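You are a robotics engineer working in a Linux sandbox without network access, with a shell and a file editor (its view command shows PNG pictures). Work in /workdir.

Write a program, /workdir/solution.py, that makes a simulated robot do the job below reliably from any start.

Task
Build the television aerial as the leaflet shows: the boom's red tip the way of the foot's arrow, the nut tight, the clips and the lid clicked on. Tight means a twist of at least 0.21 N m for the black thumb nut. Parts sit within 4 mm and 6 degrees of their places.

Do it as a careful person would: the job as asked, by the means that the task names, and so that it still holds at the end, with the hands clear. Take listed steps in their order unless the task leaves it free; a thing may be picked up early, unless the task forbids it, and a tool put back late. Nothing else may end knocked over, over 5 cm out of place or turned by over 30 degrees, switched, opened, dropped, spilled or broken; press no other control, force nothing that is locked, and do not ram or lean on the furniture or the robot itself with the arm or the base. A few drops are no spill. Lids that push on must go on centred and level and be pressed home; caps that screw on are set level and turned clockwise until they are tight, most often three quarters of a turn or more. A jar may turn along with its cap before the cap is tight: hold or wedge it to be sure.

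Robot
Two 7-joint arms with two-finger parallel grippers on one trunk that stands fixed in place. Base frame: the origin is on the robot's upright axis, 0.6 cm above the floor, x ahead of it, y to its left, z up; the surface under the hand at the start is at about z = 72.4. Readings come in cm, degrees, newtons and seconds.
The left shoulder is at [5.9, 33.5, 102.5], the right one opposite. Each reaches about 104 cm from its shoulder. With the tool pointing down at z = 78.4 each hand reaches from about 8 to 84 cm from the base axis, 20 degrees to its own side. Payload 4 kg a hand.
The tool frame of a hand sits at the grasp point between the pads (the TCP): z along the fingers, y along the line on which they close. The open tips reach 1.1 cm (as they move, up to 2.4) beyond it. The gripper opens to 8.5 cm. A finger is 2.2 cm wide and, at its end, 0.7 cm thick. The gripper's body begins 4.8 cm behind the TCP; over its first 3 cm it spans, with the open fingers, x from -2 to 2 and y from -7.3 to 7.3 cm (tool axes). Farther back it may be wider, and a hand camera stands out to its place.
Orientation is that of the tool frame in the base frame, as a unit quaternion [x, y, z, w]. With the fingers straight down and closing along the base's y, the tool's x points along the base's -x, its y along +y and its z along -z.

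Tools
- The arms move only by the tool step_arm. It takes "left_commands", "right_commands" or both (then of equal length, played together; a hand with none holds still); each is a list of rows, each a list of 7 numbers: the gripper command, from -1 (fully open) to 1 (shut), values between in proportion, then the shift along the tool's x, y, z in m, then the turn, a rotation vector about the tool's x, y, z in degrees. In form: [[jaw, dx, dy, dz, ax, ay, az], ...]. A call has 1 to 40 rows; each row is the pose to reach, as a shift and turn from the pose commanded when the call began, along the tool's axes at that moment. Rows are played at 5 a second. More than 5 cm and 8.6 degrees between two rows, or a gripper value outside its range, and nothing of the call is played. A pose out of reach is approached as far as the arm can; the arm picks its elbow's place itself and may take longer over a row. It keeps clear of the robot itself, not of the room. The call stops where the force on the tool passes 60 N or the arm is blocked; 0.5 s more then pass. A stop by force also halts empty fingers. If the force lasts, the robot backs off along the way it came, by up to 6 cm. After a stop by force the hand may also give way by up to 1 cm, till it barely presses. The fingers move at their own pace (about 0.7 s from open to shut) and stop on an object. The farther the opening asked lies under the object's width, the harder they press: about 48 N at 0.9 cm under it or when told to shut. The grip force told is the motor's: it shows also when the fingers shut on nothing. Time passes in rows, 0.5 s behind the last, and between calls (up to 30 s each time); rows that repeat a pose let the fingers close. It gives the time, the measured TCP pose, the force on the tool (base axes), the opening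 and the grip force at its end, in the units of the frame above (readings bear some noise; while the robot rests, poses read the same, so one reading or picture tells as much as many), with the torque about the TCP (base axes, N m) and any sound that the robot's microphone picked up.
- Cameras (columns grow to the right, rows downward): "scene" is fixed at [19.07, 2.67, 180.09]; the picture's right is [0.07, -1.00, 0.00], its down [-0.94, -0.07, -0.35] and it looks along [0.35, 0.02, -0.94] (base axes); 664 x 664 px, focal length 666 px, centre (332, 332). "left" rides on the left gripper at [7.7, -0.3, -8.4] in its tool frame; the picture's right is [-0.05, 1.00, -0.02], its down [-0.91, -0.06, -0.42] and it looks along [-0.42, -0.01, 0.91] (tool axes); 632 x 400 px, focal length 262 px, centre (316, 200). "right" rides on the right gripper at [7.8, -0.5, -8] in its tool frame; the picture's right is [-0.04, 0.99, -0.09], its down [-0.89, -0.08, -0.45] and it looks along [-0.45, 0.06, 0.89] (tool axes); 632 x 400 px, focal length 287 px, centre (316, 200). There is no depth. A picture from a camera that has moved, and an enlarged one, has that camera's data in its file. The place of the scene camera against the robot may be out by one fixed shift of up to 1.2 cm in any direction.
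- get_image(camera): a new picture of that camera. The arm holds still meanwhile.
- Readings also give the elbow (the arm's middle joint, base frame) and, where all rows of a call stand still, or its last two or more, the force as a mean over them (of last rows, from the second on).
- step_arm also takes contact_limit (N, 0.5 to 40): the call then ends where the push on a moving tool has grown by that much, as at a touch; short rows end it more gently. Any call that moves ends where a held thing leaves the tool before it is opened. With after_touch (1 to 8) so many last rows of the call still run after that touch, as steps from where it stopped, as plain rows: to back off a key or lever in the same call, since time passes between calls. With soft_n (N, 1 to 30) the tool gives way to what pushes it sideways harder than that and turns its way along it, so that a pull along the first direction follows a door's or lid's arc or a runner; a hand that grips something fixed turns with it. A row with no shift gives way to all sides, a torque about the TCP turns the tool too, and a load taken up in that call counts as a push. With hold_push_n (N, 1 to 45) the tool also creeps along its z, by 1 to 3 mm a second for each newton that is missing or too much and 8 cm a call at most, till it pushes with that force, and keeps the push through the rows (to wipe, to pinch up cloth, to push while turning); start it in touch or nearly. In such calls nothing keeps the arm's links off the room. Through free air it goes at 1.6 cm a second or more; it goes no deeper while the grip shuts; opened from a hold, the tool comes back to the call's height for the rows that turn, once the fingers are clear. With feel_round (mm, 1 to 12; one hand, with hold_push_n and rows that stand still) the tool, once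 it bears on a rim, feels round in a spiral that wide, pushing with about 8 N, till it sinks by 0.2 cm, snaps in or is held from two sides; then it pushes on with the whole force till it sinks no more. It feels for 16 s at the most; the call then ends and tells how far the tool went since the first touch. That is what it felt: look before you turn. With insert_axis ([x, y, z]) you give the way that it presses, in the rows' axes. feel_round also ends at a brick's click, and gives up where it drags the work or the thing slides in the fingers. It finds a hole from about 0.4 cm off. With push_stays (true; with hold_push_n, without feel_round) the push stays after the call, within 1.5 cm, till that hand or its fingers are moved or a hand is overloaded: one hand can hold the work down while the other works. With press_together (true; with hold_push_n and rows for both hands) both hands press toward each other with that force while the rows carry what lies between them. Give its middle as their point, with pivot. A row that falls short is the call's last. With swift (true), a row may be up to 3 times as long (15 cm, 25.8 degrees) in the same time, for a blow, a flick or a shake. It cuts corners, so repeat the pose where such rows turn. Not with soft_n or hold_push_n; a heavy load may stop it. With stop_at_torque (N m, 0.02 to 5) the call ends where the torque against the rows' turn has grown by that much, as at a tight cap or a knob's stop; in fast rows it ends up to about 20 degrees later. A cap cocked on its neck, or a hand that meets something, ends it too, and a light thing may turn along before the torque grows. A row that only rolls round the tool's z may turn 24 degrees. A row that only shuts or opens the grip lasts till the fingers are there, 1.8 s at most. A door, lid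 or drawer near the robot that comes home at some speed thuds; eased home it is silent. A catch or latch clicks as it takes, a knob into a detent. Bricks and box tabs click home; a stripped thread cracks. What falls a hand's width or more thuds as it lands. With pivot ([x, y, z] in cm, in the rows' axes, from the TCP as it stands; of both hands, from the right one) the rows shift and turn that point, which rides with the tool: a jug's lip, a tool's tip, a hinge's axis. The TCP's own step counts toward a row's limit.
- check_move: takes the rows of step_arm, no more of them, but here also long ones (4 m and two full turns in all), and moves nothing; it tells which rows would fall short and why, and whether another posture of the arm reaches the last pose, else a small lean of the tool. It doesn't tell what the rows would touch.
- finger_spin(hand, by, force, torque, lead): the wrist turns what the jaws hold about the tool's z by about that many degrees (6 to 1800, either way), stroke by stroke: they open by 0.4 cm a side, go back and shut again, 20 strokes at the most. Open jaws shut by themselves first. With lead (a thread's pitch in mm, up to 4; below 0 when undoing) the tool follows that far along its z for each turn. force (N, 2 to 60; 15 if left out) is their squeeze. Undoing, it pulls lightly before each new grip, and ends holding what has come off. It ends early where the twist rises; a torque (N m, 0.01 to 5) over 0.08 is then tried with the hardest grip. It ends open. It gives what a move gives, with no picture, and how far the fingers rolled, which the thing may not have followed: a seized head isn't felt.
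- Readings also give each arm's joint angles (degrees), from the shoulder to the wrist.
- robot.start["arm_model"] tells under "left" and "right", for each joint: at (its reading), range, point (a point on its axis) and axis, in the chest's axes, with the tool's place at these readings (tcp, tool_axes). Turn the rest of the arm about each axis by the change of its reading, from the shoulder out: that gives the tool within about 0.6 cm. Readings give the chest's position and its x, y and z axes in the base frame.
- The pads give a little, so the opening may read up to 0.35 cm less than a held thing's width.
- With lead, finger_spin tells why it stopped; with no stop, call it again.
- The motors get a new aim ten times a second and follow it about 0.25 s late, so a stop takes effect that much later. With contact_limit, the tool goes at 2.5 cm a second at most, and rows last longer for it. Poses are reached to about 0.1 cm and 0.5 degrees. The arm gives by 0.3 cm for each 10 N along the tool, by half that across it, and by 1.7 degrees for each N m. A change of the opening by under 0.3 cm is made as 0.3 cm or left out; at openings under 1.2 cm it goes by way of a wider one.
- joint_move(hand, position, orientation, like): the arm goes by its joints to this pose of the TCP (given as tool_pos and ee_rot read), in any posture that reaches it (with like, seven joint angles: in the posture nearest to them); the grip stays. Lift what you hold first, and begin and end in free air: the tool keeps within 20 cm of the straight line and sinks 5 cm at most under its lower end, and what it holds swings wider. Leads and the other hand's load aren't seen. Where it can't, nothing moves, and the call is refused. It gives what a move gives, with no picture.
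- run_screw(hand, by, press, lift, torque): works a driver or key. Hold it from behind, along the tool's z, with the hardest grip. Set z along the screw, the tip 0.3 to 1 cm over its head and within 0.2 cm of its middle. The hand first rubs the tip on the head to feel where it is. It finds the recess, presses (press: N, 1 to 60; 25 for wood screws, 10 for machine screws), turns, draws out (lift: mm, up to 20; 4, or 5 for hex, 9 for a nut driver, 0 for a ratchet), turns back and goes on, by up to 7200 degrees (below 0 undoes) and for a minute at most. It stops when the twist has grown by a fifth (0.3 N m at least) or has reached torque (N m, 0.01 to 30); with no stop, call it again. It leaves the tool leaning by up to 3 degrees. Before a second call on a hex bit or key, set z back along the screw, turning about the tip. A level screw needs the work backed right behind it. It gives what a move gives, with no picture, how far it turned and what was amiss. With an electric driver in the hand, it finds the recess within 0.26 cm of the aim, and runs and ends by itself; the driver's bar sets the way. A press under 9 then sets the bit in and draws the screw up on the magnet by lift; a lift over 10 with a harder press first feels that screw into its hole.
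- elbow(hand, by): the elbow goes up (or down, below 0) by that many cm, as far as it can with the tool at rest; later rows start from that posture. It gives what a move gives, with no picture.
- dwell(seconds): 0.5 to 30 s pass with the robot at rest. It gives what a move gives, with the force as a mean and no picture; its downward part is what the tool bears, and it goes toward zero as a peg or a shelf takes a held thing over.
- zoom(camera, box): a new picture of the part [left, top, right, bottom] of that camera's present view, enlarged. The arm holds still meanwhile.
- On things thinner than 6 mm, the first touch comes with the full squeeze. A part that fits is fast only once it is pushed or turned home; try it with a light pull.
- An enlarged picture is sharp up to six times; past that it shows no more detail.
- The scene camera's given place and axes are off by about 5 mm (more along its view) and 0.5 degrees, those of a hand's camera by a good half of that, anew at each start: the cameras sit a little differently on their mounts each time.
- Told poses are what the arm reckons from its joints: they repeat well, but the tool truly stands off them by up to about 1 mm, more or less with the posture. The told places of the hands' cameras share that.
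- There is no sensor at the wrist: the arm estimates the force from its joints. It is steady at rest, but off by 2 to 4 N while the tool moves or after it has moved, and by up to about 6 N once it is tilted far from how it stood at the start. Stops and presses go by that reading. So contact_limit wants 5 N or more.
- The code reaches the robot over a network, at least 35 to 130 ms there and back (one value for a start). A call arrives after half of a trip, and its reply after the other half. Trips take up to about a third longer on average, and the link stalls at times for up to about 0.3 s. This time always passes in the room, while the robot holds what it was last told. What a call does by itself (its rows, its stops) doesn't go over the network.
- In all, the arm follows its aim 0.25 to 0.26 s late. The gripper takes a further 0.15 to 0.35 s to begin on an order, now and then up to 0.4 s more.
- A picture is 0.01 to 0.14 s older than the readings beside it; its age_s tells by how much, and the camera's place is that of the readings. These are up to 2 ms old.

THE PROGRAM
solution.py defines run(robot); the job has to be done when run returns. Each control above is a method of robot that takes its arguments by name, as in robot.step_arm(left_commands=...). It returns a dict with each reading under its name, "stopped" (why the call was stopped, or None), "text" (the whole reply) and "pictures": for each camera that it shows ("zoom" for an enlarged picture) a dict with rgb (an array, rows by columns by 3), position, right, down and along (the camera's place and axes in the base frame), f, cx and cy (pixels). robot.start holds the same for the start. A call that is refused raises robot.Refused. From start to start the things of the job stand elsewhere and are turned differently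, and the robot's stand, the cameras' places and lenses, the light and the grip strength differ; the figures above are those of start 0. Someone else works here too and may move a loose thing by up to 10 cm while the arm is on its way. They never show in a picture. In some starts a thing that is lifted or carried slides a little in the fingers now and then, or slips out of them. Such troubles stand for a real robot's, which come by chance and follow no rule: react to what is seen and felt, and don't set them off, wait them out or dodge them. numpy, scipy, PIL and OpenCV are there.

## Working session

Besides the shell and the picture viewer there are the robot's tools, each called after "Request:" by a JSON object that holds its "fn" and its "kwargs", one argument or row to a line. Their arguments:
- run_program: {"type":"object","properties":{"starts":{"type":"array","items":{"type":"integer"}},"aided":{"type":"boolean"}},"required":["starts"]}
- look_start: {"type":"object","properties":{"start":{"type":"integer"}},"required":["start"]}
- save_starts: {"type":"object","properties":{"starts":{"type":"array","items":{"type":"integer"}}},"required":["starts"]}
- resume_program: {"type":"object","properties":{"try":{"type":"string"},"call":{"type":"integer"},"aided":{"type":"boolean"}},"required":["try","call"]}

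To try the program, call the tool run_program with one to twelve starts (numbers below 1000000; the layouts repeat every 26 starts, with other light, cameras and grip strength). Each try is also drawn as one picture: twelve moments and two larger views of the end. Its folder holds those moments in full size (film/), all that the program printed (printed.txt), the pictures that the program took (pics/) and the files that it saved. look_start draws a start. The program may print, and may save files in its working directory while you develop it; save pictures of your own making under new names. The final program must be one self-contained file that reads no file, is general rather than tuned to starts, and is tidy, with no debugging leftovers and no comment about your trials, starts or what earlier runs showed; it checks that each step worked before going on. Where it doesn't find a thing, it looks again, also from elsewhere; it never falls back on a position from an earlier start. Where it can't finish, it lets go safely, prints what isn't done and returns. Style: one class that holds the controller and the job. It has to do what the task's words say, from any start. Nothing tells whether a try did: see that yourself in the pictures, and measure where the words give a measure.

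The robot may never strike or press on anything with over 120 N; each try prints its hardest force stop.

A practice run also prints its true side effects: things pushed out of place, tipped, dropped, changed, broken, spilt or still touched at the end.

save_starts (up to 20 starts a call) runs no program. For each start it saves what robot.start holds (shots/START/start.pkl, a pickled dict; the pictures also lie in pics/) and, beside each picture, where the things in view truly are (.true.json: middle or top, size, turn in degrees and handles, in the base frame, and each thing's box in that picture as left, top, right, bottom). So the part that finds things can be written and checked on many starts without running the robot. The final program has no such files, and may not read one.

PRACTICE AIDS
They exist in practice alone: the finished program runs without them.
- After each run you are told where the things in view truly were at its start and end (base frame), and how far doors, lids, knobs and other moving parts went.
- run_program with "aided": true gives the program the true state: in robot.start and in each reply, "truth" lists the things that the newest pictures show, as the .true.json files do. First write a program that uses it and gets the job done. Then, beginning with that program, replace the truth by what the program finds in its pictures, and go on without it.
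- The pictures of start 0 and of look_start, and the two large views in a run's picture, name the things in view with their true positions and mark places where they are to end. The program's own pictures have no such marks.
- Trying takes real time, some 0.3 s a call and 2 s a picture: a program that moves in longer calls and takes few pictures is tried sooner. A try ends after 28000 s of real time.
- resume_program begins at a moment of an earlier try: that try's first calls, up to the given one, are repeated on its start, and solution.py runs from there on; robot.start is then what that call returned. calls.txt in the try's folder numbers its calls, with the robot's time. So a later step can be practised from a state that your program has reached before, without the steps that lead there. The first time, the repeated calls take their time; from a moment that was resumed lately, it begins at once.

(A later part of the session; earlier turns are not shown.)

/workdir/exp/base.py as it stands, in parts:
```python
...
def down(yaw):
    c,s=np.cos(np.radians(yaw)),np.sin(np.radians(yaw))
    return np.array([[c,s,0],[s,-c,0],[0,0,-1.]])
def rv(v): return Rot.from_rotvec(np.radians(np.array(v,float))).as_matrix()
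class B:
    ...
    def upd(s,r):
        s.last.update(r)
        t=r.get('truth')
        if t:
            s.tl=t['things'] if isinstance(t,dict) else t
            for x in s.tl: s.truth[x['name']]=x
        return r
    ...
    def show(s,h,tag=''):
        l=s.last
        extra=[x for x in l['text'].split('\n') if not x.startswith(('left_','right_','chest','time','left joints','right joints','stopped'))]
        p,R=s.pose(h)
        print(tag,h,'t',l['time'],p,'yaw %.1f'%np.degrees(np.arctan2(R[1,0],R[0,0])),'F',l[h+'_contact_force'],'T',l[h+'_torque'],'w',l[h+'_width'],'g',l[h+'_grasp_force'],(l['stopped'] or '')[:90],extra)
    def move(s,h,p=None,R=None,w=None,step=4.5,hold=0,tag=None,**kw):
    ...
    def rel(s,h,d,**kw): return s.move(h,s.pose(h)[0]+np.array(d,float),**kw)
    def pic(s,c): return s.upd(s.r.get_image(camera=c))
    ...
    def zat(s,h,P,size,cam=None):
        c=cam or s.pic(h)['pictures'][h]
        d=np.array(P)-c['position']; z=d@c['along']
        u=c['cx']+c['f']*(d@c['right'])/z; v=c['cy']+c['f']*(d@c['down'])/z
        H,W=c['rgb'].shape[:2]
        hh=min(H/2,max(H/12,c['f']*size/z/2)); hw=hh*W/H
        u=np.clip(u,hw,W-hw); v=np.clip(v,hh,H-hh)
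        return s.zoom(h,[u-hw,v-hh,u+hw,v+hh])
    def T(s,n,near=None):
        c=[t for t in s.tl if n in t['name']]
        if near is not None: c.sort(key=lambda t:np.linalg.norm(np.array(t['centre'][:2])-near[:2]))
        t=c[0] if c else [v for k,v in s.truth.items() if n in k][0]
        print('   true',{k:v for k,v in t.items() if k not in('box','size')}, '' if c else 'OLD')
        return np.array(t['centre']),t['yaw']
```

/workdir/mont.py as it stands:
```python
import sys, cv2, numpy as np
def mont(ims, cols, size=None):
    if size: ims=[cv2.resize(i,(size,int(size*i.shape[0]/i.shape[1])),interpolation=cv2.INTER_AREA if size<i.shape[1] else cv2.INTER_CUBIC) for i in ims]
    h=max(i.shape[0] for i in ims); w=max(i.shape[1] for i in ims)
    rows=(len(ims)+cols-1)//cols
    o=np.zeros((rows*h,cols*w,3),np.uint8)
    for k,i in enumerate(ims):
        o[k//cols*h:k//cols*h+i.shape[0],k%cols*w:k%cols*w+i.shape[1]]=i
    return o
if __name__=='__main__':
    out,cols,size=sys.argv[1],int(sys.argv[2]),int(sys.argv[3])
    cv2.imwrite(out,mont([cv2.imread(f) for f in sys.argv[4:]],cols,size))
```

View /workdir/tmp/a.png

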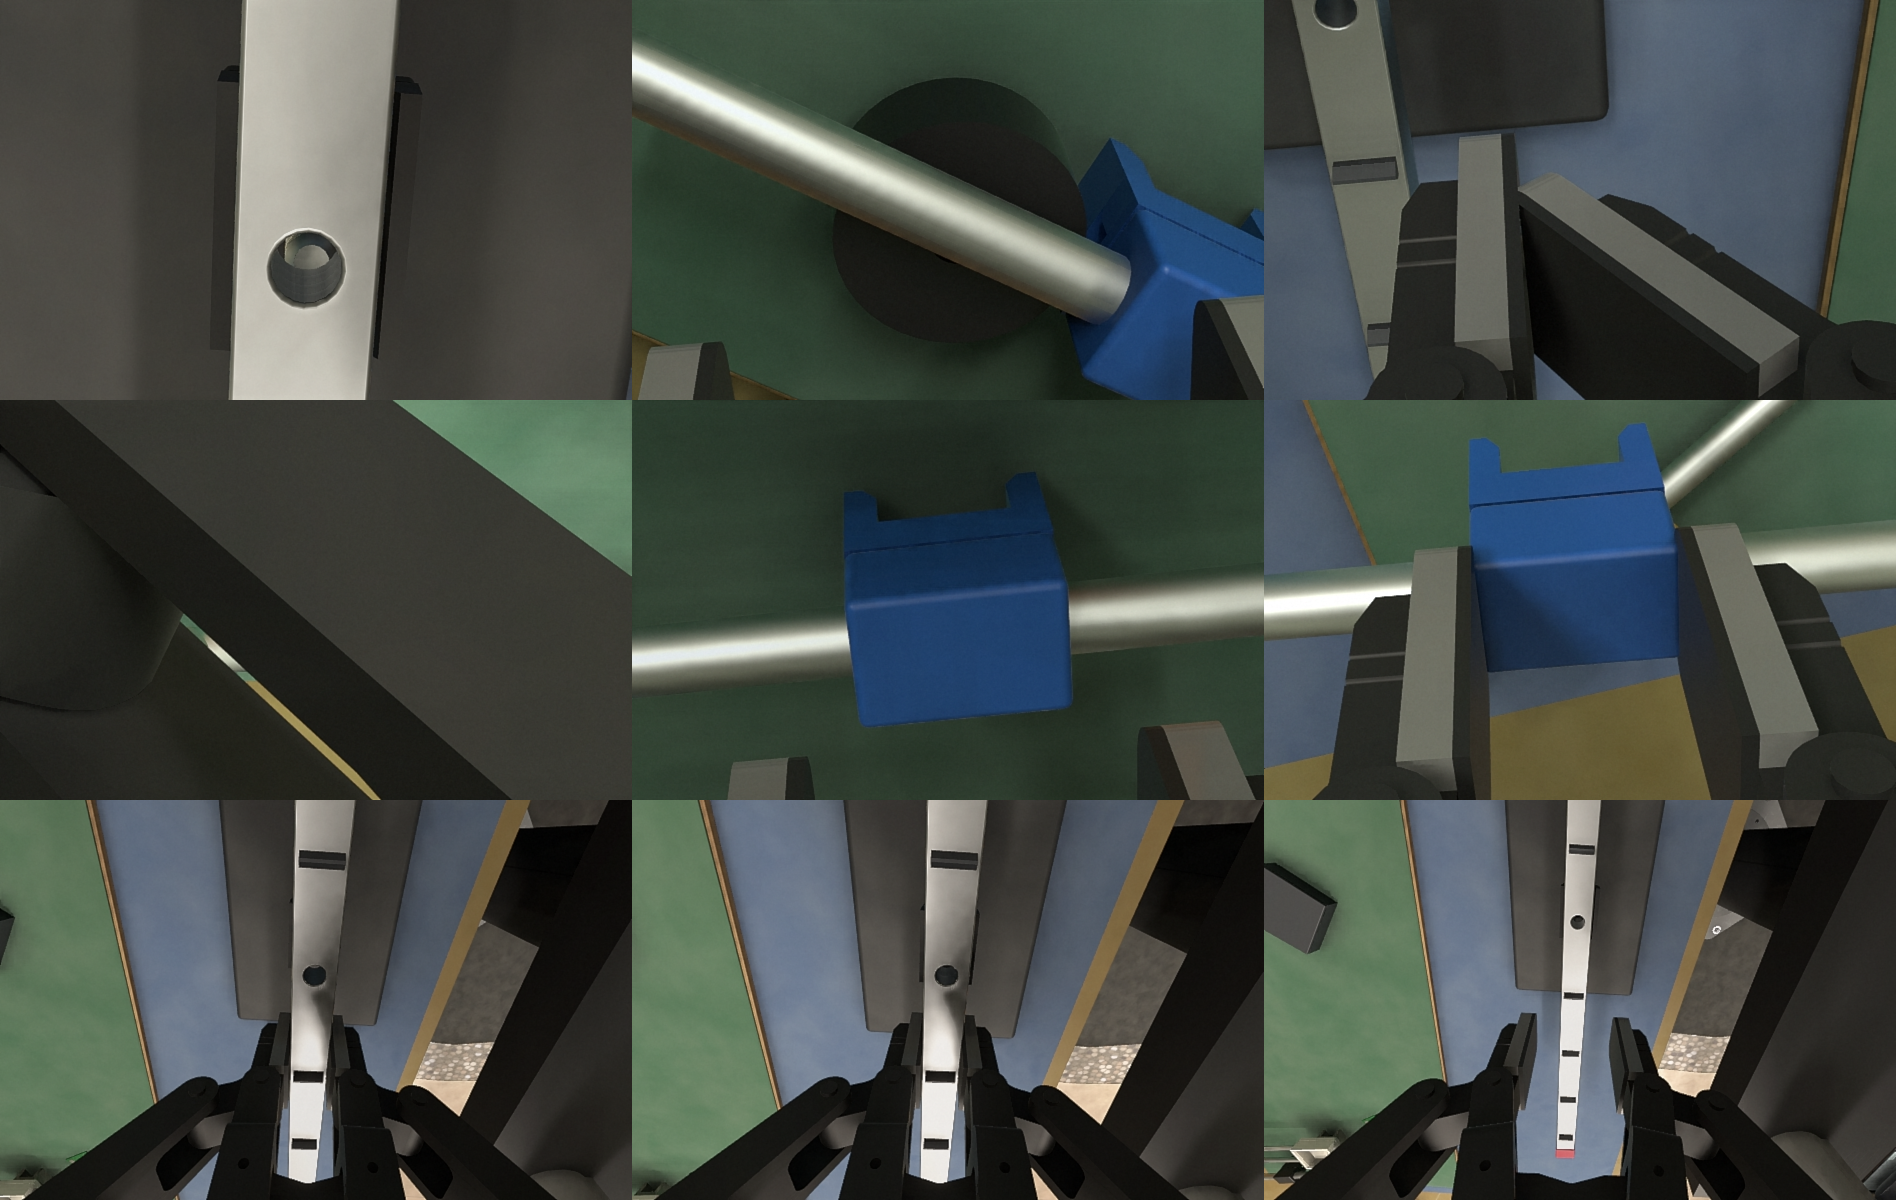

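```bash
cd /workdir; cat exp/base.py - > solution.py <<'E'
def run(robot):
    b=B(robot); log=[]
    def L():
        log.append({k:v for k,v in b.last.items() if k not in('pictures','truth')})
    L()
    b.move('left',[45,15,108],down(270)); L()
    b.move('left',[45,5,115],rv([-90,0,0])@down(270)); L(); b.pic('left')
    b.move('left',[45,5,120],rv([-130,0,0])@down(270)); L(); b.pic('left')
    b.move('left',[55,15,120],rv([0,0,70])@rv([-120,0,0])@down(270)); L(); b.pic('left')
    b.move('left',[45,25,105],down(270)); L()
    b.move('right',[45,-15,108],down(90)); L()
    b.move('right',[45,-10,115],rv([110,0,0])@down(90)); L(); b.pic('right')
    b.move('right',[45,-15,105],down(90)); L()
    rng=np.random.default_rng(0)
    for h,sg in (('left',1),('right',-1)):
        for k in range(14):
            y=180+sg*rng.uniform(10,170)
            b.move(h,[rng.uniform(32,62),sg*rng.uniform(10,35),rng.uniform(90,100)],down(y)); L()
            print(h,np.array(b.last[h+'_tool_pos']).round(),round(y),np.array(b.last[h+'_joint angles']).round(),np.array(b.last[h+'_elbow']).round())
        b.move(h,[40,sg*35,100],down(180+sg*90)); L()
    pickle.dump(log,open('log.pkl','wb'))
E
```

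```text
(no output)
```

Request:
{"fn": "run_program", "kwargs": {
  "starts": [11],
  "aided": true
}}

```text
start 11: the program ran to its end; ended at 93 s after 42 calls; force stops 0; side effects: none; picture: runs/006_start11/film.png
truly, at the start (base frame, cm): aerial foot middle [73.1, 18.0, 77.9], turned 163.0 degrees; aerial boom middle [56.1, 5.2, 74.6], turned 86.0 degrees; green balun board middle [63.4, 31.5, 74.4], turned 31.0 degrees; black thumb nut middle [68.9, -32.8, 74.5], turned 132.0 degrees; long reflector rod middle [77.8, 40.3, 75.2], turned -82.0 degrees; folded dipole loop middle [70.6, 34.2, 75.3], turned -85.0 degrees; grey dipole lid middle [61.9, 1.6, 74.3], turned -42.0 degrees; blue director rod middle [56.7, -25.5, 75.2], turned -105.0 degrees; blue director rod middle [71.9, -32.5, 75.2], turned -93.0 degrees; yellow director rod middle [77.8, -18.6, 74.4], turned -99.0 degrees; yellow director rod middle [56.5, -34.0, 74.4], turned 115.0 degrees; orange director rod middle [59.4, -21.6, 75.2], turned -107.0 degrees; orange director rod middle [74.9, -24.7, 75.2], turned -113.0 degrees; green work board middle [67.3, 4.8, 73.2], turned -94.0 degrees
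truly, at the end (base frame, cm): aerial foot middle [73.1, 18.0, 77.9], turned 163.0 degrees; aerial boom middle [56.1, 5.2, 74.6], turned 86.0 degrees; green balun board middle [63.4, 31.5, 74.4], turned 31.0 degrees; black thumb nut middle [68.9, -32.8, 74.5], turned 132.0 degrees; long reflector rod middle [77.8, 40.3, 75.2], turned -82.0 degrees; folded dipole loop middle [70.6, 34.2, 75.3], turned -85.0 degrees; grey dipole lid middle [61.9, 1.6, 74.3], turned -42.0 degrees; blue director rod middle [56.7, -25.5, 75.2], turned -105.0 degrees; blue director rod middle [71.9, -32.5, 75.2], turned -93.0 degrees; yellow director rod middle [77.8, -18.6, 74.4], turned -99.0 degrees; yellow director rod middle [56.5, -34.0, 74.4], turned 115.0 degrees; orange director rod middle [59.4, -21.6, 75.2], turned -107.0 degrees; orange director rod middle [74.9, -24.7, 75.2], turned -113.0 degrees; red valve middle [67.4, 53.1, 76.9], turned -114.0 degrees; black metal valve middle [67.7, 58.9, 76.7], turned -54.0 degrees; tall glass valve middle [73.3, 52.7, 78.5], turned -124.0 degrees
t [33. 28. 92.] 327 [-26.   9. -40. 126.   8.  47.  13.] [ 12.  36. 144.]
left [48. 18. 94.] 328 [ -5.  30. -37.  94.  19.  63.  -5.] [ 26.  35. 139.]
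left [36. 27. 97.] 195 [-51.  30. -89. 116.  33.  68. 113.] [ 18.  50. 139.]
left [ 44.  35. 100.] 288 [-45.  21. -57. 100.  19.  69.  54.] [ 16.  44. 142.]
left [52. 27. 94.] 300 [-22.  34. -48.  92.  27.  66.  29.] [ 27.  43. 138.]
left [54. 23. 93.] 212 [-24.  47. -67.  87.  44.  75. 101.] [ 33.  46. 132.]
left [59. 33. 94.] 268 [-27.  45. -53.  78.  36.  74.  66.] [ 32.  47. 133.]
left [42. 25. 93.] 281 [-30.  26. -58. 110.  26.  59.  38.] [ 21.  43. 140.]
left [59. 16. 96.] 253 [ -7.  48. -55.  68.  38.  82.  64.] [ 36.  38. 131.]
left [57. 30. 92.] 203 [-30.  52. -69.  82.  48.  78. 116.] [ 34.  50. 129.]
left [34. 18. 92.] 330 [ -9.  17. -45. 120.  16.  50. -15.] [ 17.  36. 143.]
right [ 56. -16.  90.] 98 [  3.  40. -28.  80.  20.  64.  64.] [ 33. -32. 135.]
right [ 38. -12.  96.] 105 [  5.  19. -36. 105.  13.  60.  58.] [ 19. -32. 142.]
right [ 52. -15.  99.] 122 [ -0.  33. -36.  78.  19.  75.  86.] [ 28. -34. 138.]
right [ 35. -26.  99.] 112 [-21.   4. -38. 114.   3.  63.  94.] [  8. -35. 145.]
right [ 61. -23.  94.] 100 [ -4.  42. -29.  70.  19.  73.  75.] [ 34. -36. 134.]
right [ 62. -34.  95.] 71 [-12.  40. -22.  69.  15.  73.  61.] [ 32. -39. 135.]
right [ 47. -23.  98.] 49 [ -2.  20. -20.  96.   8.  65.  28.] [ 20. -34. 142.]
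right [ 54. -28.  99.] 104 [-13.  29. -31.  82.  15.  73.  84.] [ 26. -38. 139.]
right [ 54. -33. 100.] 152 [-27.  32. -44.  82.  22.  75. 134.] [ 25. -44. 139.]
None err [-0.04  0.31  0.63] 0.43 right t 83.6 [ 57.87 -34.22 100.2 ] yaw 167.4 F [-1.2, 0.5, 0.0] T [-0.15, -0.2, 0.06] w 8.51 g 0.0  ['the right upper arm leant on something, up to 37 N', 'hardest press of base, trunk or arm so far: 74 N', 'stops so far: 2']
right [ 58. -34. 100.] 168 [-26.  38. -46.  72.  27.  80. 149.] [ 29. -45. 136.]
None err [ 0.01 -0.3  -0.65] 0.81 right t 84.8 [ 61.19 -32.55  97.57] yaw 146.2 F [-0.4, 0.2, 1.1] T [-0.05, -0.16, 0.05] w 8.51 g 0.0  ['the right upper arm leant on something, up to 38 N', 'hardest press of base, trunk or arm so far: 74 N', 'stops so far: 2']
right [ 61. -33.  98.] 146 [-19.  42. -39.  66.  25.  80. 129.] [ 32. -43. 134.]
right [ 39. -30.  99.] 93 [-25.   9. -34. 110.   6.  63.  82.] [ 11. -36. 144.]
right [ 48. -21.  99.] 127 [-11.  26. -40.  90.  18.  71.  95.] [ 24. -37. 140.]
right [ 54. -25.  90.] 164 [-18.  40. -45.  90.  30.  63. 130.] [ 31. -42. 135.]
```

```bash
cd /workdir; P=runs/006_start11/pics; python3 mont.py tmp/a.png 2 0 $(ls $P/*.png | tail -4)
```

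```text
(no output)
```

View /workdir/tmp/a.png

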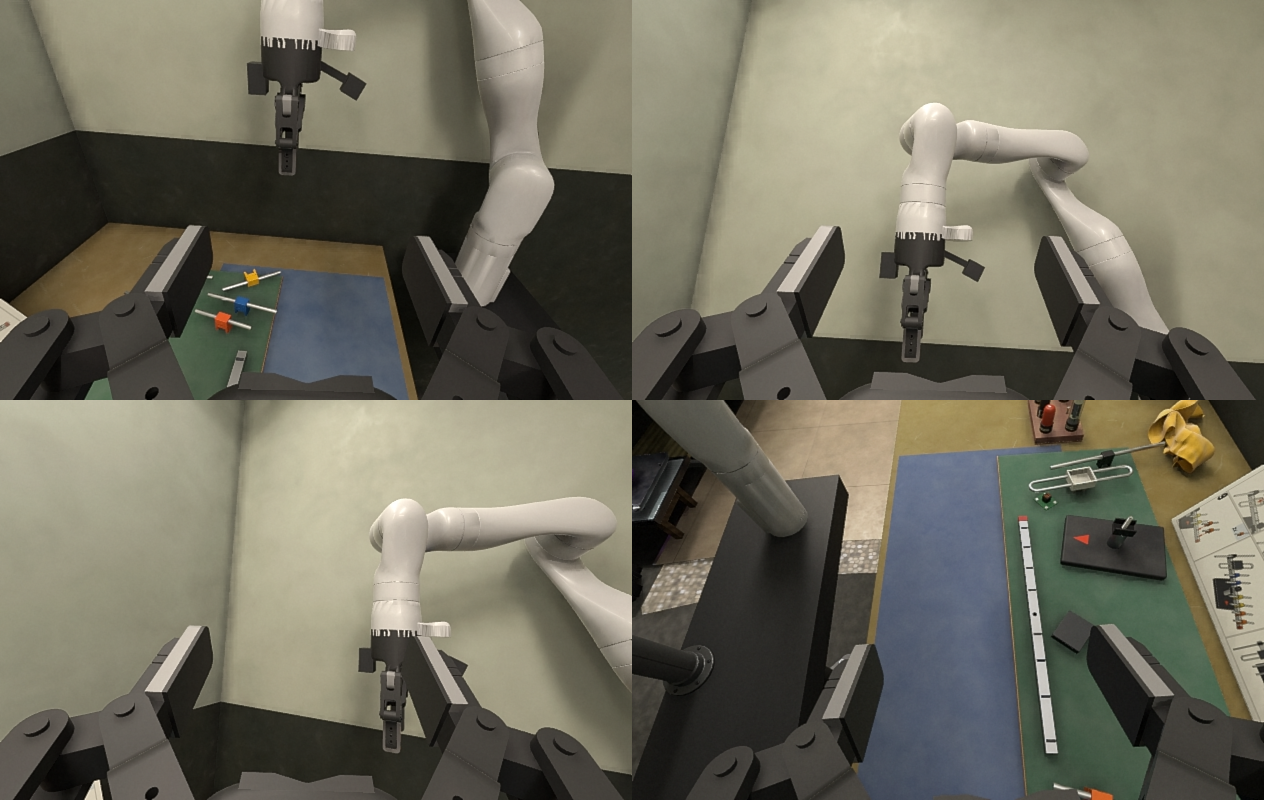

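```bash
cd /workdir; head -6 runs/004_start11/calls.txt; cat exp/base.py - > solution.py <<'E'
def run(robot):
    b=B(robot)
    def J(): print(b.last['left_joint angles'],b.last['left_elbow'])
    J()
    print(robot.check_move(left_commands=[[1,0,0,-.01*k,0,0,0] for k in range(1,5)])['text'])
    for k in range(4):
        r=b.rel('left',[0,0,1],step=1,hold=3,tag='lift'); J(); print(r['stopped'])
    b.pic('scene'); b.T('aerial foot'); b.pic('left')
E
```

```text
1 2.2 s step_arm
2 4.0 s step_arm
3 5.5 s step_arm
4 6.7 s step_arm
5 9.1 s step_arm
6 11.5 s step_arm
```

Request:
{"fn": "resume_program", "kwargs": {
  "try": "004_start11",
  "call": 4,
  "aided": true
}}

```text
start 11: the program ran to its end; ended at 13 s after 7 calls; force stops 0; side effects: ae foot is still touched; picture: runs/007_start11/film.png
truly, at the start (base frame, cm): aerial foot middle [73.1, 18.0, 77.9], turned 163.0 degrees; aerial boom middle [56.1, 5.2, 74.6], turned 86.0 degrees; green balun board middle [63.4, 31.5, 74.4], turned 31.0 degrees; black thumb nut middle [68.9, -32.8, 74.5], turned 132.0 degrees; long reflector rod middle [77.8, 40.3, 75.2], turned -82.0 degrees; folded dipole loop middle [70.6, 34.2, 75.3], turned -85.0 degrees; grey dipole lid middle [61.9, 1.6, 74.3], turned -42.0 degrees; blue director rod middle [56.7, -25.5, 75.2], turned -105.0 degrees; blue director rod middle [71.9, -32.5, 75.2], turned -93.0 degrees; yellow director rod middle [77.8, -18.6, 74.4], turned -99.0 degrees; yellow director rod middle [56.5, -34.0, 74.4], turned 115.0 degrees; orange director rod middle [59.4, -21.6, 75.2], turned -107.0 degrees; orange director rod middle [74.9, -24.7, 75.2], turned -113.0 degrees; green work board middle [67.3, 4.8, 73.2], turned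 -94.0 degrees
truly, at the end (base frame, cm): aerial foot middle [72.0, 18.1, 77.9], turned 163.0 degrees; aerial boom middle [56.1, 5.2, 74.6], turned 86.0 degrees; green balun board middle [63.4, 31.5, 74.4], turned 31.0 degrees; black thumb nut middle [68.9, -32.8, 74.5], turned 132.0 degrees; long reflector rod middle [77.8, 40.3, 75.2], turned -82.0 degrees; folded dipole loop middle [70.6, 34.2, 75.3], turned -85.0 degrees; grey dipole lid middle [61.9, 1.6, 74.3], turned -42.0 degrees; blue director rod middle [56.7, -25.5, 75.2], turned -105.0 degrees; blue director rod middle [71.9, -32.5, 75.2], turned -93.0 degrees; yellow director rod middle [56.5, -34.0, 74.4], turned 116.0 degrees; orange director rod middle [59.4, -21.6, 75.2], turned -107.0 degrees; orange director rod middle [74.9, -24.7, 75.2], turned -113.0 degrees; green work board middle [67.3, 4.8, 73.2], turned -94.0 degrees; aerial leaflet middle [94.5, 3.0, 85.5], turned -94.0 degrees; tall glass valve middle [73.3, 52.7, 78.5], turned -124.0 degrees; red valve middle [67.4, 53.1, 76.9], turned -114.0 degrees
[3.8, 69.4, -31.9, 39.4, 30.6, 76.4, 173.0] [45.19, 31.0, 117.61]
every row is in reach
lift err [-0.18  0.01 -0.98] 0.23 left t 8.1 [72.87 18.06 79.59] yaw 163.1 F [0.7, -0.5, -13.2] T [-0.13, 0.0, -0.04] w 2.53 g 43.9  []
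[3.7, 69.3, -31.9, 39.9, 30.5, 76.4, 172.8] [45.21, 31.1, 117.71]
None
lift err [-0.24  0.05 -1.  ] 0.46 left t 9.4 [72.63 18.11 79.59] yaw 163.1 F [1.8, 1.8, -13.0] T [-0.05, -0.23, 0.09] w 2.53 g 44.0  []
[3.7, 69.3, -32.0, 39.9, 30.4, 76.8, 172.8] [45.21, 31.1, 117.71]
None
lift err [-0.31  0.03 -0.99] 0.80 left t 11.3 [72.32 18.14 79.6 ] yaw 163.1 F [-0.1, 1.8, -0.7] T [-0.33, 0.0, 0.49] w 2.53 g 43.9 stopped in row 4 (left hand): the arm was blocked; the commanded pose is now the measured  ['stops so far: 1']
[3.9, 69.6, -31.8, 39.0, 30.1, 78.1, 173.1] [45.3, 30.91, 117.51]
stopped in row 4 (left hand): the arm was blocked; the commanded pose is now the measured one
lift err [-0.31 -0.06 -1.02] 0.36 left t 12.7 [72.01 18.08 79.58] yaw 163.0 F [-0.1, -0.1, -10.3] T [0.15, 0.01, 0.08] w 2.53 g 43.9  ['stops so far: 1']
[3.9, 69.4, -31.8, 39.6, 30.1, 78.0, 172.9] [45.2, 31.01, 117.6]
None
   true {'name': 'aerial foot', 'centre': [72.0, 18.1, 77.9], 'yaw': 163.0, 'tilt': 0, 'foot_top_z': [73.6, 82.2]}
```

```bash
cd /workdir; cat exp/base.py - > solution.py <<'E'
def run(robot):
    b=B(robot)
    b.move('left',[38.0,3.44,83.6])
    b.move('left',[38.0,3.44,78],step=.2,contact_limit=8,tag='seat')
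    b.move('left',hold=5,hold_push_n=10,feel_round=3,tag='feel')
    b.pic('left'); c,y=b.T('aerial boom')
    if c[2]>80:
        b.move('left',hold=10,hold_push_n=10,tag='push')
        b.pic('left'); c,y=b.T('aerial boom')
    if c[2]>80: return
    b.move('left',w=3.5)
    b.rel('left',[0,0,7])
    b.zat('left',[38,0,80],5); b.T('aerial boom')
    b.move('left',[42,26,92],down(270))
    b.move('right',[55,-25,90],down(90),w=3)
    b.move('right',[71.9,-32.5,84],down(-3),w=3)
    b.move('right',[71.9,-32.5,78.0],down(-3),step=1.5)
    b.move('right',w=0,tag='grip blue')
    b.rel('right',[0,0,6],step=3)
    b.move('right',[45,-25,84],down(0))
    b.move('right',[45,-25,78],down(0))
    b.move('right',[45,-25,76.5],step=.1,contact_limit=6,tag='put')
    b.move('right',w=4.5)
    b.rel('right',[0,0,8],step=3)
    n=np.array([68.9,-32.8,74.5])
    b.move('right',n+[0,0,8],down(20)); b.zat('right',n,5);n,y=b.T('thumb nut')
    b.move('right',n+[0,0,1.9],down(20),step=1.5)
    b.move('right',w=0,tag='grip nut')
    b.rel('right',[0,0,12],step=3)
    b.move('right',[50,0,92],down(0))
    b.zat('right',[50,0,90],5)
    b.move('left',[50,12,88],rv([-70,0,0])@down(270),w=8.5,tag='look'); b.zat('left',[50,0,90],5)
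    b.move('left',[42,26,92],down(270))
    b.move('right',[38,-0.1,86],down(40),tag='over'); b.pic('right'); n,y=b.T('thumb nut')
    b.rel('right',[38-n[0],-0.1-n[1],0])
    b.rel('right',[0,0,-2.5],step=.15,contact_limit=6,tag='touch'); b.pic('right'); n,y=b.T('thumb nut')
    b.move('right',hold=5,hold_push_n=6,feel_round=3,tag='feel'); b.pic('right'); n,y=b.T('thumb nut')
    for k in range(3):
        r=b.upd(robot.finger_spin(hand='right',by=1800,lead=1.0,torque=0.3)); b.show('right','spin'); b.pic('right'); n,y=b.T('thumb nut'); b.T('aerial foot')
        if 'twist' in r['text']: break
    b.move('right',w=4.5)
    b.rel('right',[0,0,6]); b.zat('right',n,5)
E
```

```text
(no output)
```

Request:
{"fn": "resume_program", "kwargs": {
  "try": "004_start11",
  "call": 39,
  "aided": true
}}

```text
start 11: the program ran to its end; ended at 302 s after 49 calls; force stops 0; side effects: none; picture: runs/008_start11/film.png
truly, at the start (base frame, cm): aerial foot middle [73.1, 18.0, 77.9], turned 163.0 degrees; aerial boom middle [56.1, 5.2, 74.6], turned 86.0 degrees; green balun board middle [63.4, 31.5, 74.4], turned 31.0 degrees; black thumb nut middle [68.9, -32.8, 74.5], turned 132.0 degrees; long reflector rod middle [77.8, 40.3, 75.2], turned -82.0 degrees; folded dipole loop middle [70.6, 34.2, 75.3], turned -85.0 degrees; grey dipole lid middle [61.9, 1.6, 74.3], turned -42.0 degrees; blue director rod middle [56.7, -25.5, 75.2], turned -105.0 degrees; blue director rod middle [71.9, -32.5, 75.2], turned -93.0 degrees; yellow director rod middle [77.8, -18.6, 74.4], turned -99.0 degrees; yellow director rod middle [56.5, -34.0, 74.4], turned 115.0 degrees; orange director rod middle [59.4, -21.6, 75.2], turned -107.0 degrees; orange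 director rod middle [74.9, -24.7, 75.2], turned -113.0 degrees; green work board middle [67.3, 4.8, 73.2], turned -94.0 degrees
truly, at the end (base frame, cm): aerial foot middle [37.9, -0.7, 77.1], turned 90.0 degrees; aerial boom middle [37.9, -0.4, 79.7], turned 90.0 degrees; green balun board middle [63.4, 31.5, 74.4], turned 31.0 degrees; black thumb nut middle [37.9, -0.7, 81.2], turned -53.0 degrees; long reflector rod middle [77.8, 40.3, 75.2], turned -82.0 degrees; folded dipole loop middle [70.6, 34.2, 75.3], turned -85.0 degrees; grey dipole lid middle [62.3, 2.3, 74.3], turned -37.0 degrees; blue director rod middle [56.7, -25.6, 75.2], turned -108.0 degrees; blue director rod middle [44.9, -25.0, 74.4], turned -90.0 degrees; yellow director rod middle [77.8, -18.6, 74.4], turned -100.0 degrees; yellow director rod middle [56.5, -34.0, 74.4], turned 117.0 degrees; orange director rod middle [59.4, -21.6, 75.2], turned -107.0 degrees; orange director rod middle [74.9, -24.7, 75.2], turned -113.0 degrees; green work board middle [67.3, 4.8, 73.2], turned -94.0 degrees; red valve middle [67.4, 53.1, 76.9], turned -114.0 degrees; tall glass valve middle [73.3, 52.7, 78.5], turned -124.0 degrees
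oot_top_z': [73.6, 75.5]} 
grip nut err [0.   0.   0.02] 0.16 right t 82.9 [ 68.97 -32.78  76.56] yaw 20.3 F [-2.0, 2.2, 1.6] T [-0.28, -0.37, 0.16] w 2.91 g 44.2  ['stops so far: 1']
look err [0.09 0.08 0.08] 0.12 left t 89.2 [50.09 12.08 88.08] yaw -89.9 F [-2.0, -0.4, -1.2] T [0.18, 0.0, 0.51] w 8.51 g 0.0  ['stops so far: 1']
over err [0.04 0.   0.  ] 0.28 right t 93.5 [38.04 -0.1  86.  ] yaw 39.8 F [-0.5, -0.4, 2.7] T [0.15, -0.1, 0.19] w 2.91 g 43.7  ['stops so far: 1']
   true {'name': 'black thumb nut', 'centre': [38.0, -0.1, 84.0], 'yaw': 151.0, 'tilt': 0, 'foot_top_z': [83.0, 84.9]} 
touch err [-0.03  0.01  0.45] 0.11 right t 98.4 [38.01 -0.09 83.92] yaw 39.7 F [-0.5, -0.2, 2.1] T [0.0, -0.12, 0.17] w 2.91 g 43.6 stopped in row 17 (right hand): the force on the tool changed by as much as was asked; the ['stops so far: 1']
   true {'name': 'black thumb nut', 'centre': [38.0, -0.1, 81.9], 'yaw': 151.0, 'tilt': 0, 'foot_top_z': [80.9, 82.9]} 
feel err [ 0.09 -0.39  0.  ] 0.75 right t 115.7 [38.1  -0.48 83.92] yaw 39.2 F [4.4, 2.9, 7.8] T [-0.05, 0.13, 0.15] w 2.91 g 43.2  ['the right tool went since the first touch: [0.08, -0.38, 0.0]', 'stops so far: 1']
   true {'name': 'black thumb nut', 'centre': [38.1, -0.5, 81.9], 'yaw': 150.0, 'tilt': 0, 'foot_top_z': [80.9, 82.9]} 
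spin right t 180.0 [37.83 -0.65 83.8 ] yaw -170.5 F [-0.8, 0.7, 2.8] T [-0.07, -0.13, 0.0] w 4.42 g 0.0  ['stops so far: 1', 'fingers rolled: 930.0', 'strokes: 6']
   true {'name': 'black thumb nut', 'centre': [37.9, -0.6, 81.6], 'yaw': -60.0, 'tilt': 0, 'foot_top_z': [80.7, 82.6]} 
   true {'name': 'aerial foot', 'centre': [37.9, -0.6, 77.1], 'yaw': 90.0, 'tilt': 0, 'foot_top_z': [72.8, 81.4]} 
spin right t 239.7 [37.82 -0.63 83.64] yaw -170.9 F [-0.4, -0.2, 1.5] T [-0.03, -0.08, -0.01] w 4.29 g 0.0  ['stops so far: 1', 'fingers rolled: 720.0', 'strokes: 5']
   true {'name': 'black thumb nut', 'centre': [37.9, -0.6, 81.4], 'yaw': -61.0, 'tilt': 0, 'foot_top_z': [80.5, 82.4]} 
   true {'name': 'aerial foot', 'centre': [37.9, -0.6, 77.1], 'yaw': 90.0, 'tilt': 0, 'foot_top_z': [72.8, 81.4]} 
spin right t 299.6 [37.88 -0.72 83.46] yaw -161.2 F [-0.3, -1.9, 1.5] T [0.22, 0.0, 0.03] w 4.42 g 0.0  ['stops so far: 1', 'fingers rolled: 710.0', 'strokes: 5']
   true {'name': 'black thumb nut', 'centre': [37.9, -0.7, 81.2], 'yaw': -53.0, 'tilt': 0, 'foot_top_z': [80.3, 82.2]} 
   true {'name': 'aerial foot', 'centre': [37.9, -0.7, 77.1], 'yaw': 90.0, 'tilt': 0, 'foot_top_z': [72.8, 81.4]}
```

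```bash
cd /workdir; head -9 runs/008_start11/printed.txt | cut -c1-300; tail -1 runs/008_start11/calls.txt; P=runs/008_start11/pics; python3 mont.py tmp/a.png 3 0 $P/*zoom.png
```

```text
seat err [0.07 0.02 5.27] 0.18 left t 50.9 [38.07  3.46 83.27] yaw -90.0 F [0.5, -0.6, -2.5] T [0.1, 0.0, 0.19] w 1.57 g 43.7 stopped in row 5 (left hand): the force on the tool changed by as much as was asked; the c ['stops so far: 1']
feel err [-0.09  0.33 -2.78] 1.55 left t 56.9 [37.98  3.79 80.49] yaw -90.2 F [0.7, 1.0, -2.4] T [-0.08, 0.03, 0.25] w 1.57 g 43.5 stopped in row 6 (left hand): it sank and bears again, or is held from two sides; the comm ['the left tool went since the first touch: [-0.12, 0.4, -2.77]', 'stops so fa
   true {'name': 'aerial boom', 'centre': [38.0, 0.2, 79.7], 'yaw': 90.0, 'tilt': 2, 'foot_top_z': [78.0, 81.5]} 
   true {'name': 'aerial boom', 'centre': [38.0, 0.2, 79.7], 'yaw': 90.0, 'tilt': 0, 'foot_top_z': [78.6, 80.8]} 
grip blue err [ 0.01  0.   -0.07] 0.51 right t 68.8 [ 71.94 -32.54  77.98] yaw -2.9 F [0.3, -0.9, 1.7] T [0.07, -0.02, 0.0] w 1.66 g 43.6  ['stops so far: 1']
put err [ 0.02 -0.04  0.74] 0.16 right t 75.7 [ 45.02 -25.04  77.24] yaw 0.1 F [1.0, 0.4, 3.3] T [0.08, 0.14, 0.24] w 1.66 g 43.7 stopped in row 11 (right hand): the force on the tool changed by as much as was asked; the ['stops so far: 1']
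None err [-0.08 -0.12 -0.27] 0.73 right t 80.0 [ 68.82 -32.92  82.23] yaw 19.7 F [-1.1, 0.6, 1.2] T [-0.25, -0.25, 0.05] w 4.48 g 0.0  ['stops so far: 1']
   true {'name': 'black thumb nut', 'centre': [68.9, -32.8, 74.5], 'yaw': 132.0, 'tilt': 0, 'foot_top_z': [73.6, 75.5]} 
grip nut err [0.   0.   0.02] 0.16 right t 82.9 [ 68.97 -32.78  76.56] yaw 20.3 F [-2.0, 2.2, 1.6] T [-0.28, -0.37, 0.16] w 2.91 g 44.2  ['stops so far: 1']
88 301.5 s zoom
```

View /workdir/tmp/a.png

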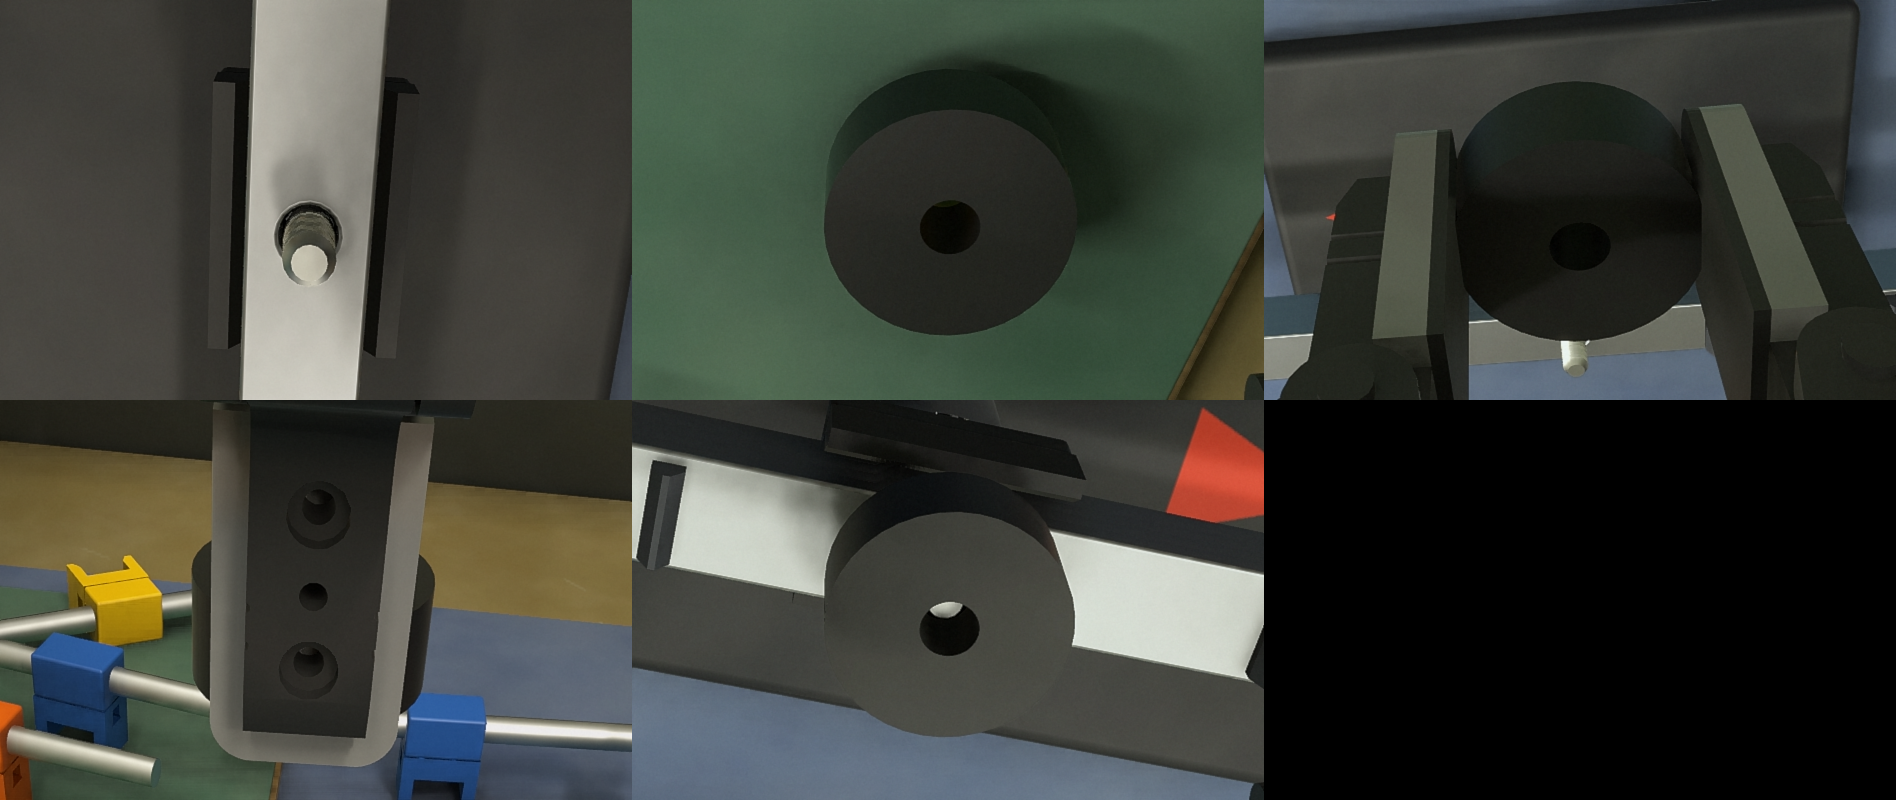

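```bash
cd /workdir; cat exp/base.py - > solution.py <<'E'
def run(robot):
    b=B(robot)
    b.move('right',[45,-25,92],down(90),w=4.5)
    b.move('left',[45.6,-0.4,97],down(200),w=8.5)
    b.move('left',[45.6,-0.4,97],down(180),w=8.5)
    c=b.pic('left')['pictures']['left']
    for k in (-14,0,14): b.zat('left',[37.9,-0.4+k,80.3],11,c)
    b.move('left',[37.9,15,90],down(450),w=3.5) if 0 else None
    b.move('left',[37.9,15,90],down(300),w=3.5)
    b.move('left',[37.9,15,90],down(450),w=3.5)
    print(b.last['left_joint angles'],b.last['left_elbow'])
    b.move('left',[37.9,15,81],down(450),w=3.5,step=2)
    b.move('left',w=0,tag='hold')
    b.move('right',[37.9,-0.7,90],down(0))
    b.move('right',[37.9,-0.7,83.4],down(0),step=2)
    for k in range(10):
        b.move('right',w=0)
        r=b.move('right',R=down(-40),stop_at_torque=0.25,hold=3,tag='turn')
        b.move('right',w=4)
        if r['stopped']: break
        b.move('right',R=down(0))
    b.pic('right'); b.T('thumb nut'); b.pic('scene')
E
```

```text
(no output)
```

Request:
{"fn": "resume_program", "kwargs": {
  "try": "008_start11",
  "call": 88,
  "aided": true
}}

```text
start 11: the program ran to its end; ended at 364 s after 55 calls; force stops 0; side effects: ae boom is still touched; picture: runs/009_start11/film.png
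truly, at the start (base frame, cm): aerial foot middle [73.1, 18.0, 77.9], turned 163.0 degrees; aerial boom middle [56.1, 5.2, 74.6], turned 86.0 degrees; green balun board middle [63.4, 31.5, 74.4], turned 31.0 degrees; black thumb nut middle [68.9, -32.8, 74.5], turned 132.0 degrees; long reflector rod middle [77.8, 40.3, 75.2], turned -82.0 degrees; folded dipole loop middle [70.6, 34.2, 75.3], turned -85.0 degrees; grey dipole lid middle [61.9, 1.6, 74.3], turned -42.0 degrees; blue director rod middle [56.7, -25.5, 75.2], turned -105.0 degrees; blue director rod middle [71.9, -32.5, 75.2], turned -93.0 degrees; yellow director rod middle [77.8, -18.6, 74.4], turned -99.0 degrees; yellow director rod middle [56.5, -34.0, 74.4], turned 115.0 degrees; orange director rod middle [59.4, -21.6, 75.2], turned -107.0 degrees; orange director rod middle [74.9, -24.7, 75.2], turned -113.0 degrees; green work board middle [67.3, 4.8, 73.2], turned -94.0 degrees
truly, at the end (base frame, cm): aerial foot middle [37.9, -0.7, 77.1], turned 90.0 degrees; aerial boom middle [37.9, -0.4, 79.7], turned 90.0 degrees; green balun board middle [63.4, 31.5, 74.4], turned 31.0 degrees; black thumb nut middle [37.9, -0.7, 81.2], turned -53.0 degrees; long reflector rod middle [77.8, 40.3, 75.2], turned -82.0 degrees; folded dipole loop middle [70.6, 34.2, 75.3], turned -85.0 degrees; grey dipole lid middle [62.3, 2.3, 74.3], turned -37.0 degrees; blue director rod middle [56.7, -25.6, 75.2], turned -108.0 degrees; blue director rod middle [44.9, -25.0, 74.4], turned -90.0 degrees; yellow director rod middle [77.8, -18.6, 74.4], turned -100.0 degrees; yellow director rod middle [56.5, -34.0, 74.4], turned 117.0 degrees; orange director rod middle [59.4, -21.6, 75.2], turned -107.0 degrees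; orange director rod middle [74.9, -24.7, 75.2], turned -113.0 degrees; green work board middle [67.3, 4.8, 73.2], turned -94.0 degrees
 g 35.3  ['right hand out of reach, approached as far as the arm can: row 1 (row 1: joint 6, 7 at its end (1 is at the shoulder); short by 0.1 cm and 7.0 degrees)', 'stops so far: 1']
turn err [-0.06 -0.08 -0.08] 176.42 right t 336.1 [ 41.31 -15.02  90.65] yaw 136.4 F [-1.6, 0.7, 1.9] T [0.01, -0.19, 0.04] w 0.0 g 35.4  ['right hand out of reach, approached as far as the arm can: row 1 (row 1: joint 6, 7 at its end (1 is at the shoulder); short by 0.1 cm and 7.0 degrees)', 'stops so far: 1']
turn err [-0.09 -0.06 -0.02] 175.80 right t 340.4 [ 41.26 -15.14  90.66] yaw 135.8 F [-1.7, 0.5, 0.5] T [-0.09, -0.04, 0.07] w 0.0 g 35.4  ['right hand out of reach, approached as far as the arm can: row 1 (row 1: joint 6, 7 at its end (1 is at the shoulder); short by 0.1 cm and 7.0 degrees)', 'stops so far: 1']
turn err [-0.04 -0.15 -0.01] 175.33 right t 344.6 [ 41.19 -15.42  90.67] yaw 135.3 F [-1.6, 1.5, 1.4] T [-0.11, -0.08, 0.15] w 0.0 g 35.2  ['right hand out of reach, approached as far as the arm can: row 1 (row 1: joint 6, 7 at its end (1 is at the shoulder); short by 0.1 cm and 8.0 degrees)', 'stops so far: 1']
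turn err [-0.05 -0.17  0.02] 174.36 right t 348.7 [ 41.05 -15.62  90.59] yaw 134.4 F [-1.3, -0.5, 3.6] T [0.19, -0.09, 0.07] w 0.0 g 35.2  ['right hand out of reach, approached as far as the arm can: row 1 (row 1: joint 6, 7 at its end (1 is at the shoulder); short by 0.1 cm and 8.0 degrees)', 'stops so far: 1']
turn err [-0.05 -0.13 -0.02] 174.10 right t 353.1 [ 40.97 -15.81  90.56] yaw 134.1 F [-0.4, 1.0, 2.1] T [-0.08, -0.07, 0.18] w 0.0 g 35.2  ['right hand out of reach, approached as far as the arm can: row 1 (row 1: joint 6, 7 at its end (1 is at the shoulder); short by 0.1 cm and 8.0 degrees)', 'stops so far: 1']
turn err [-0.1  -0.08  0.  ] 173.33 right t 357.4 [ 40.93 -15.96  90.59] yaw 133.3 F [-1.0, 1.2, 0.9] T [-0.14, -0.21, 0.05] w 0.0 g 35.7  ['right hand out of reach, approached as far as the arm can: row 1 (row 1: joint 6, 7 at its end (1 is at the shoulder); short by 0.1 cm and 8.0 degrees)', 'stops so far: 1']
turn err [-0.11 -0.03 -0.02] 172.82 right t 361.8 [ 40.78 -16.15  90.55] yaw 132.8 F [1.5, 0.9, 1.0] T [-0.07, 0.27, -0.02] w 0.0 g 34.7  ['right hand out of reach, approached as far as the arm can: row 1 (row 1: joint 6, 7 at its end (1 is at the shoulder); short by 0.1 cm and 8.0 degrees)', 'stops so far: 1']
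   true {'name': 'black thumb nut', 'centre': [37.9, -0.7, 81.2], 'yaw': -53.0, 'tilt': 0, 'foot_top_z': [80.3, 82.2]}
```

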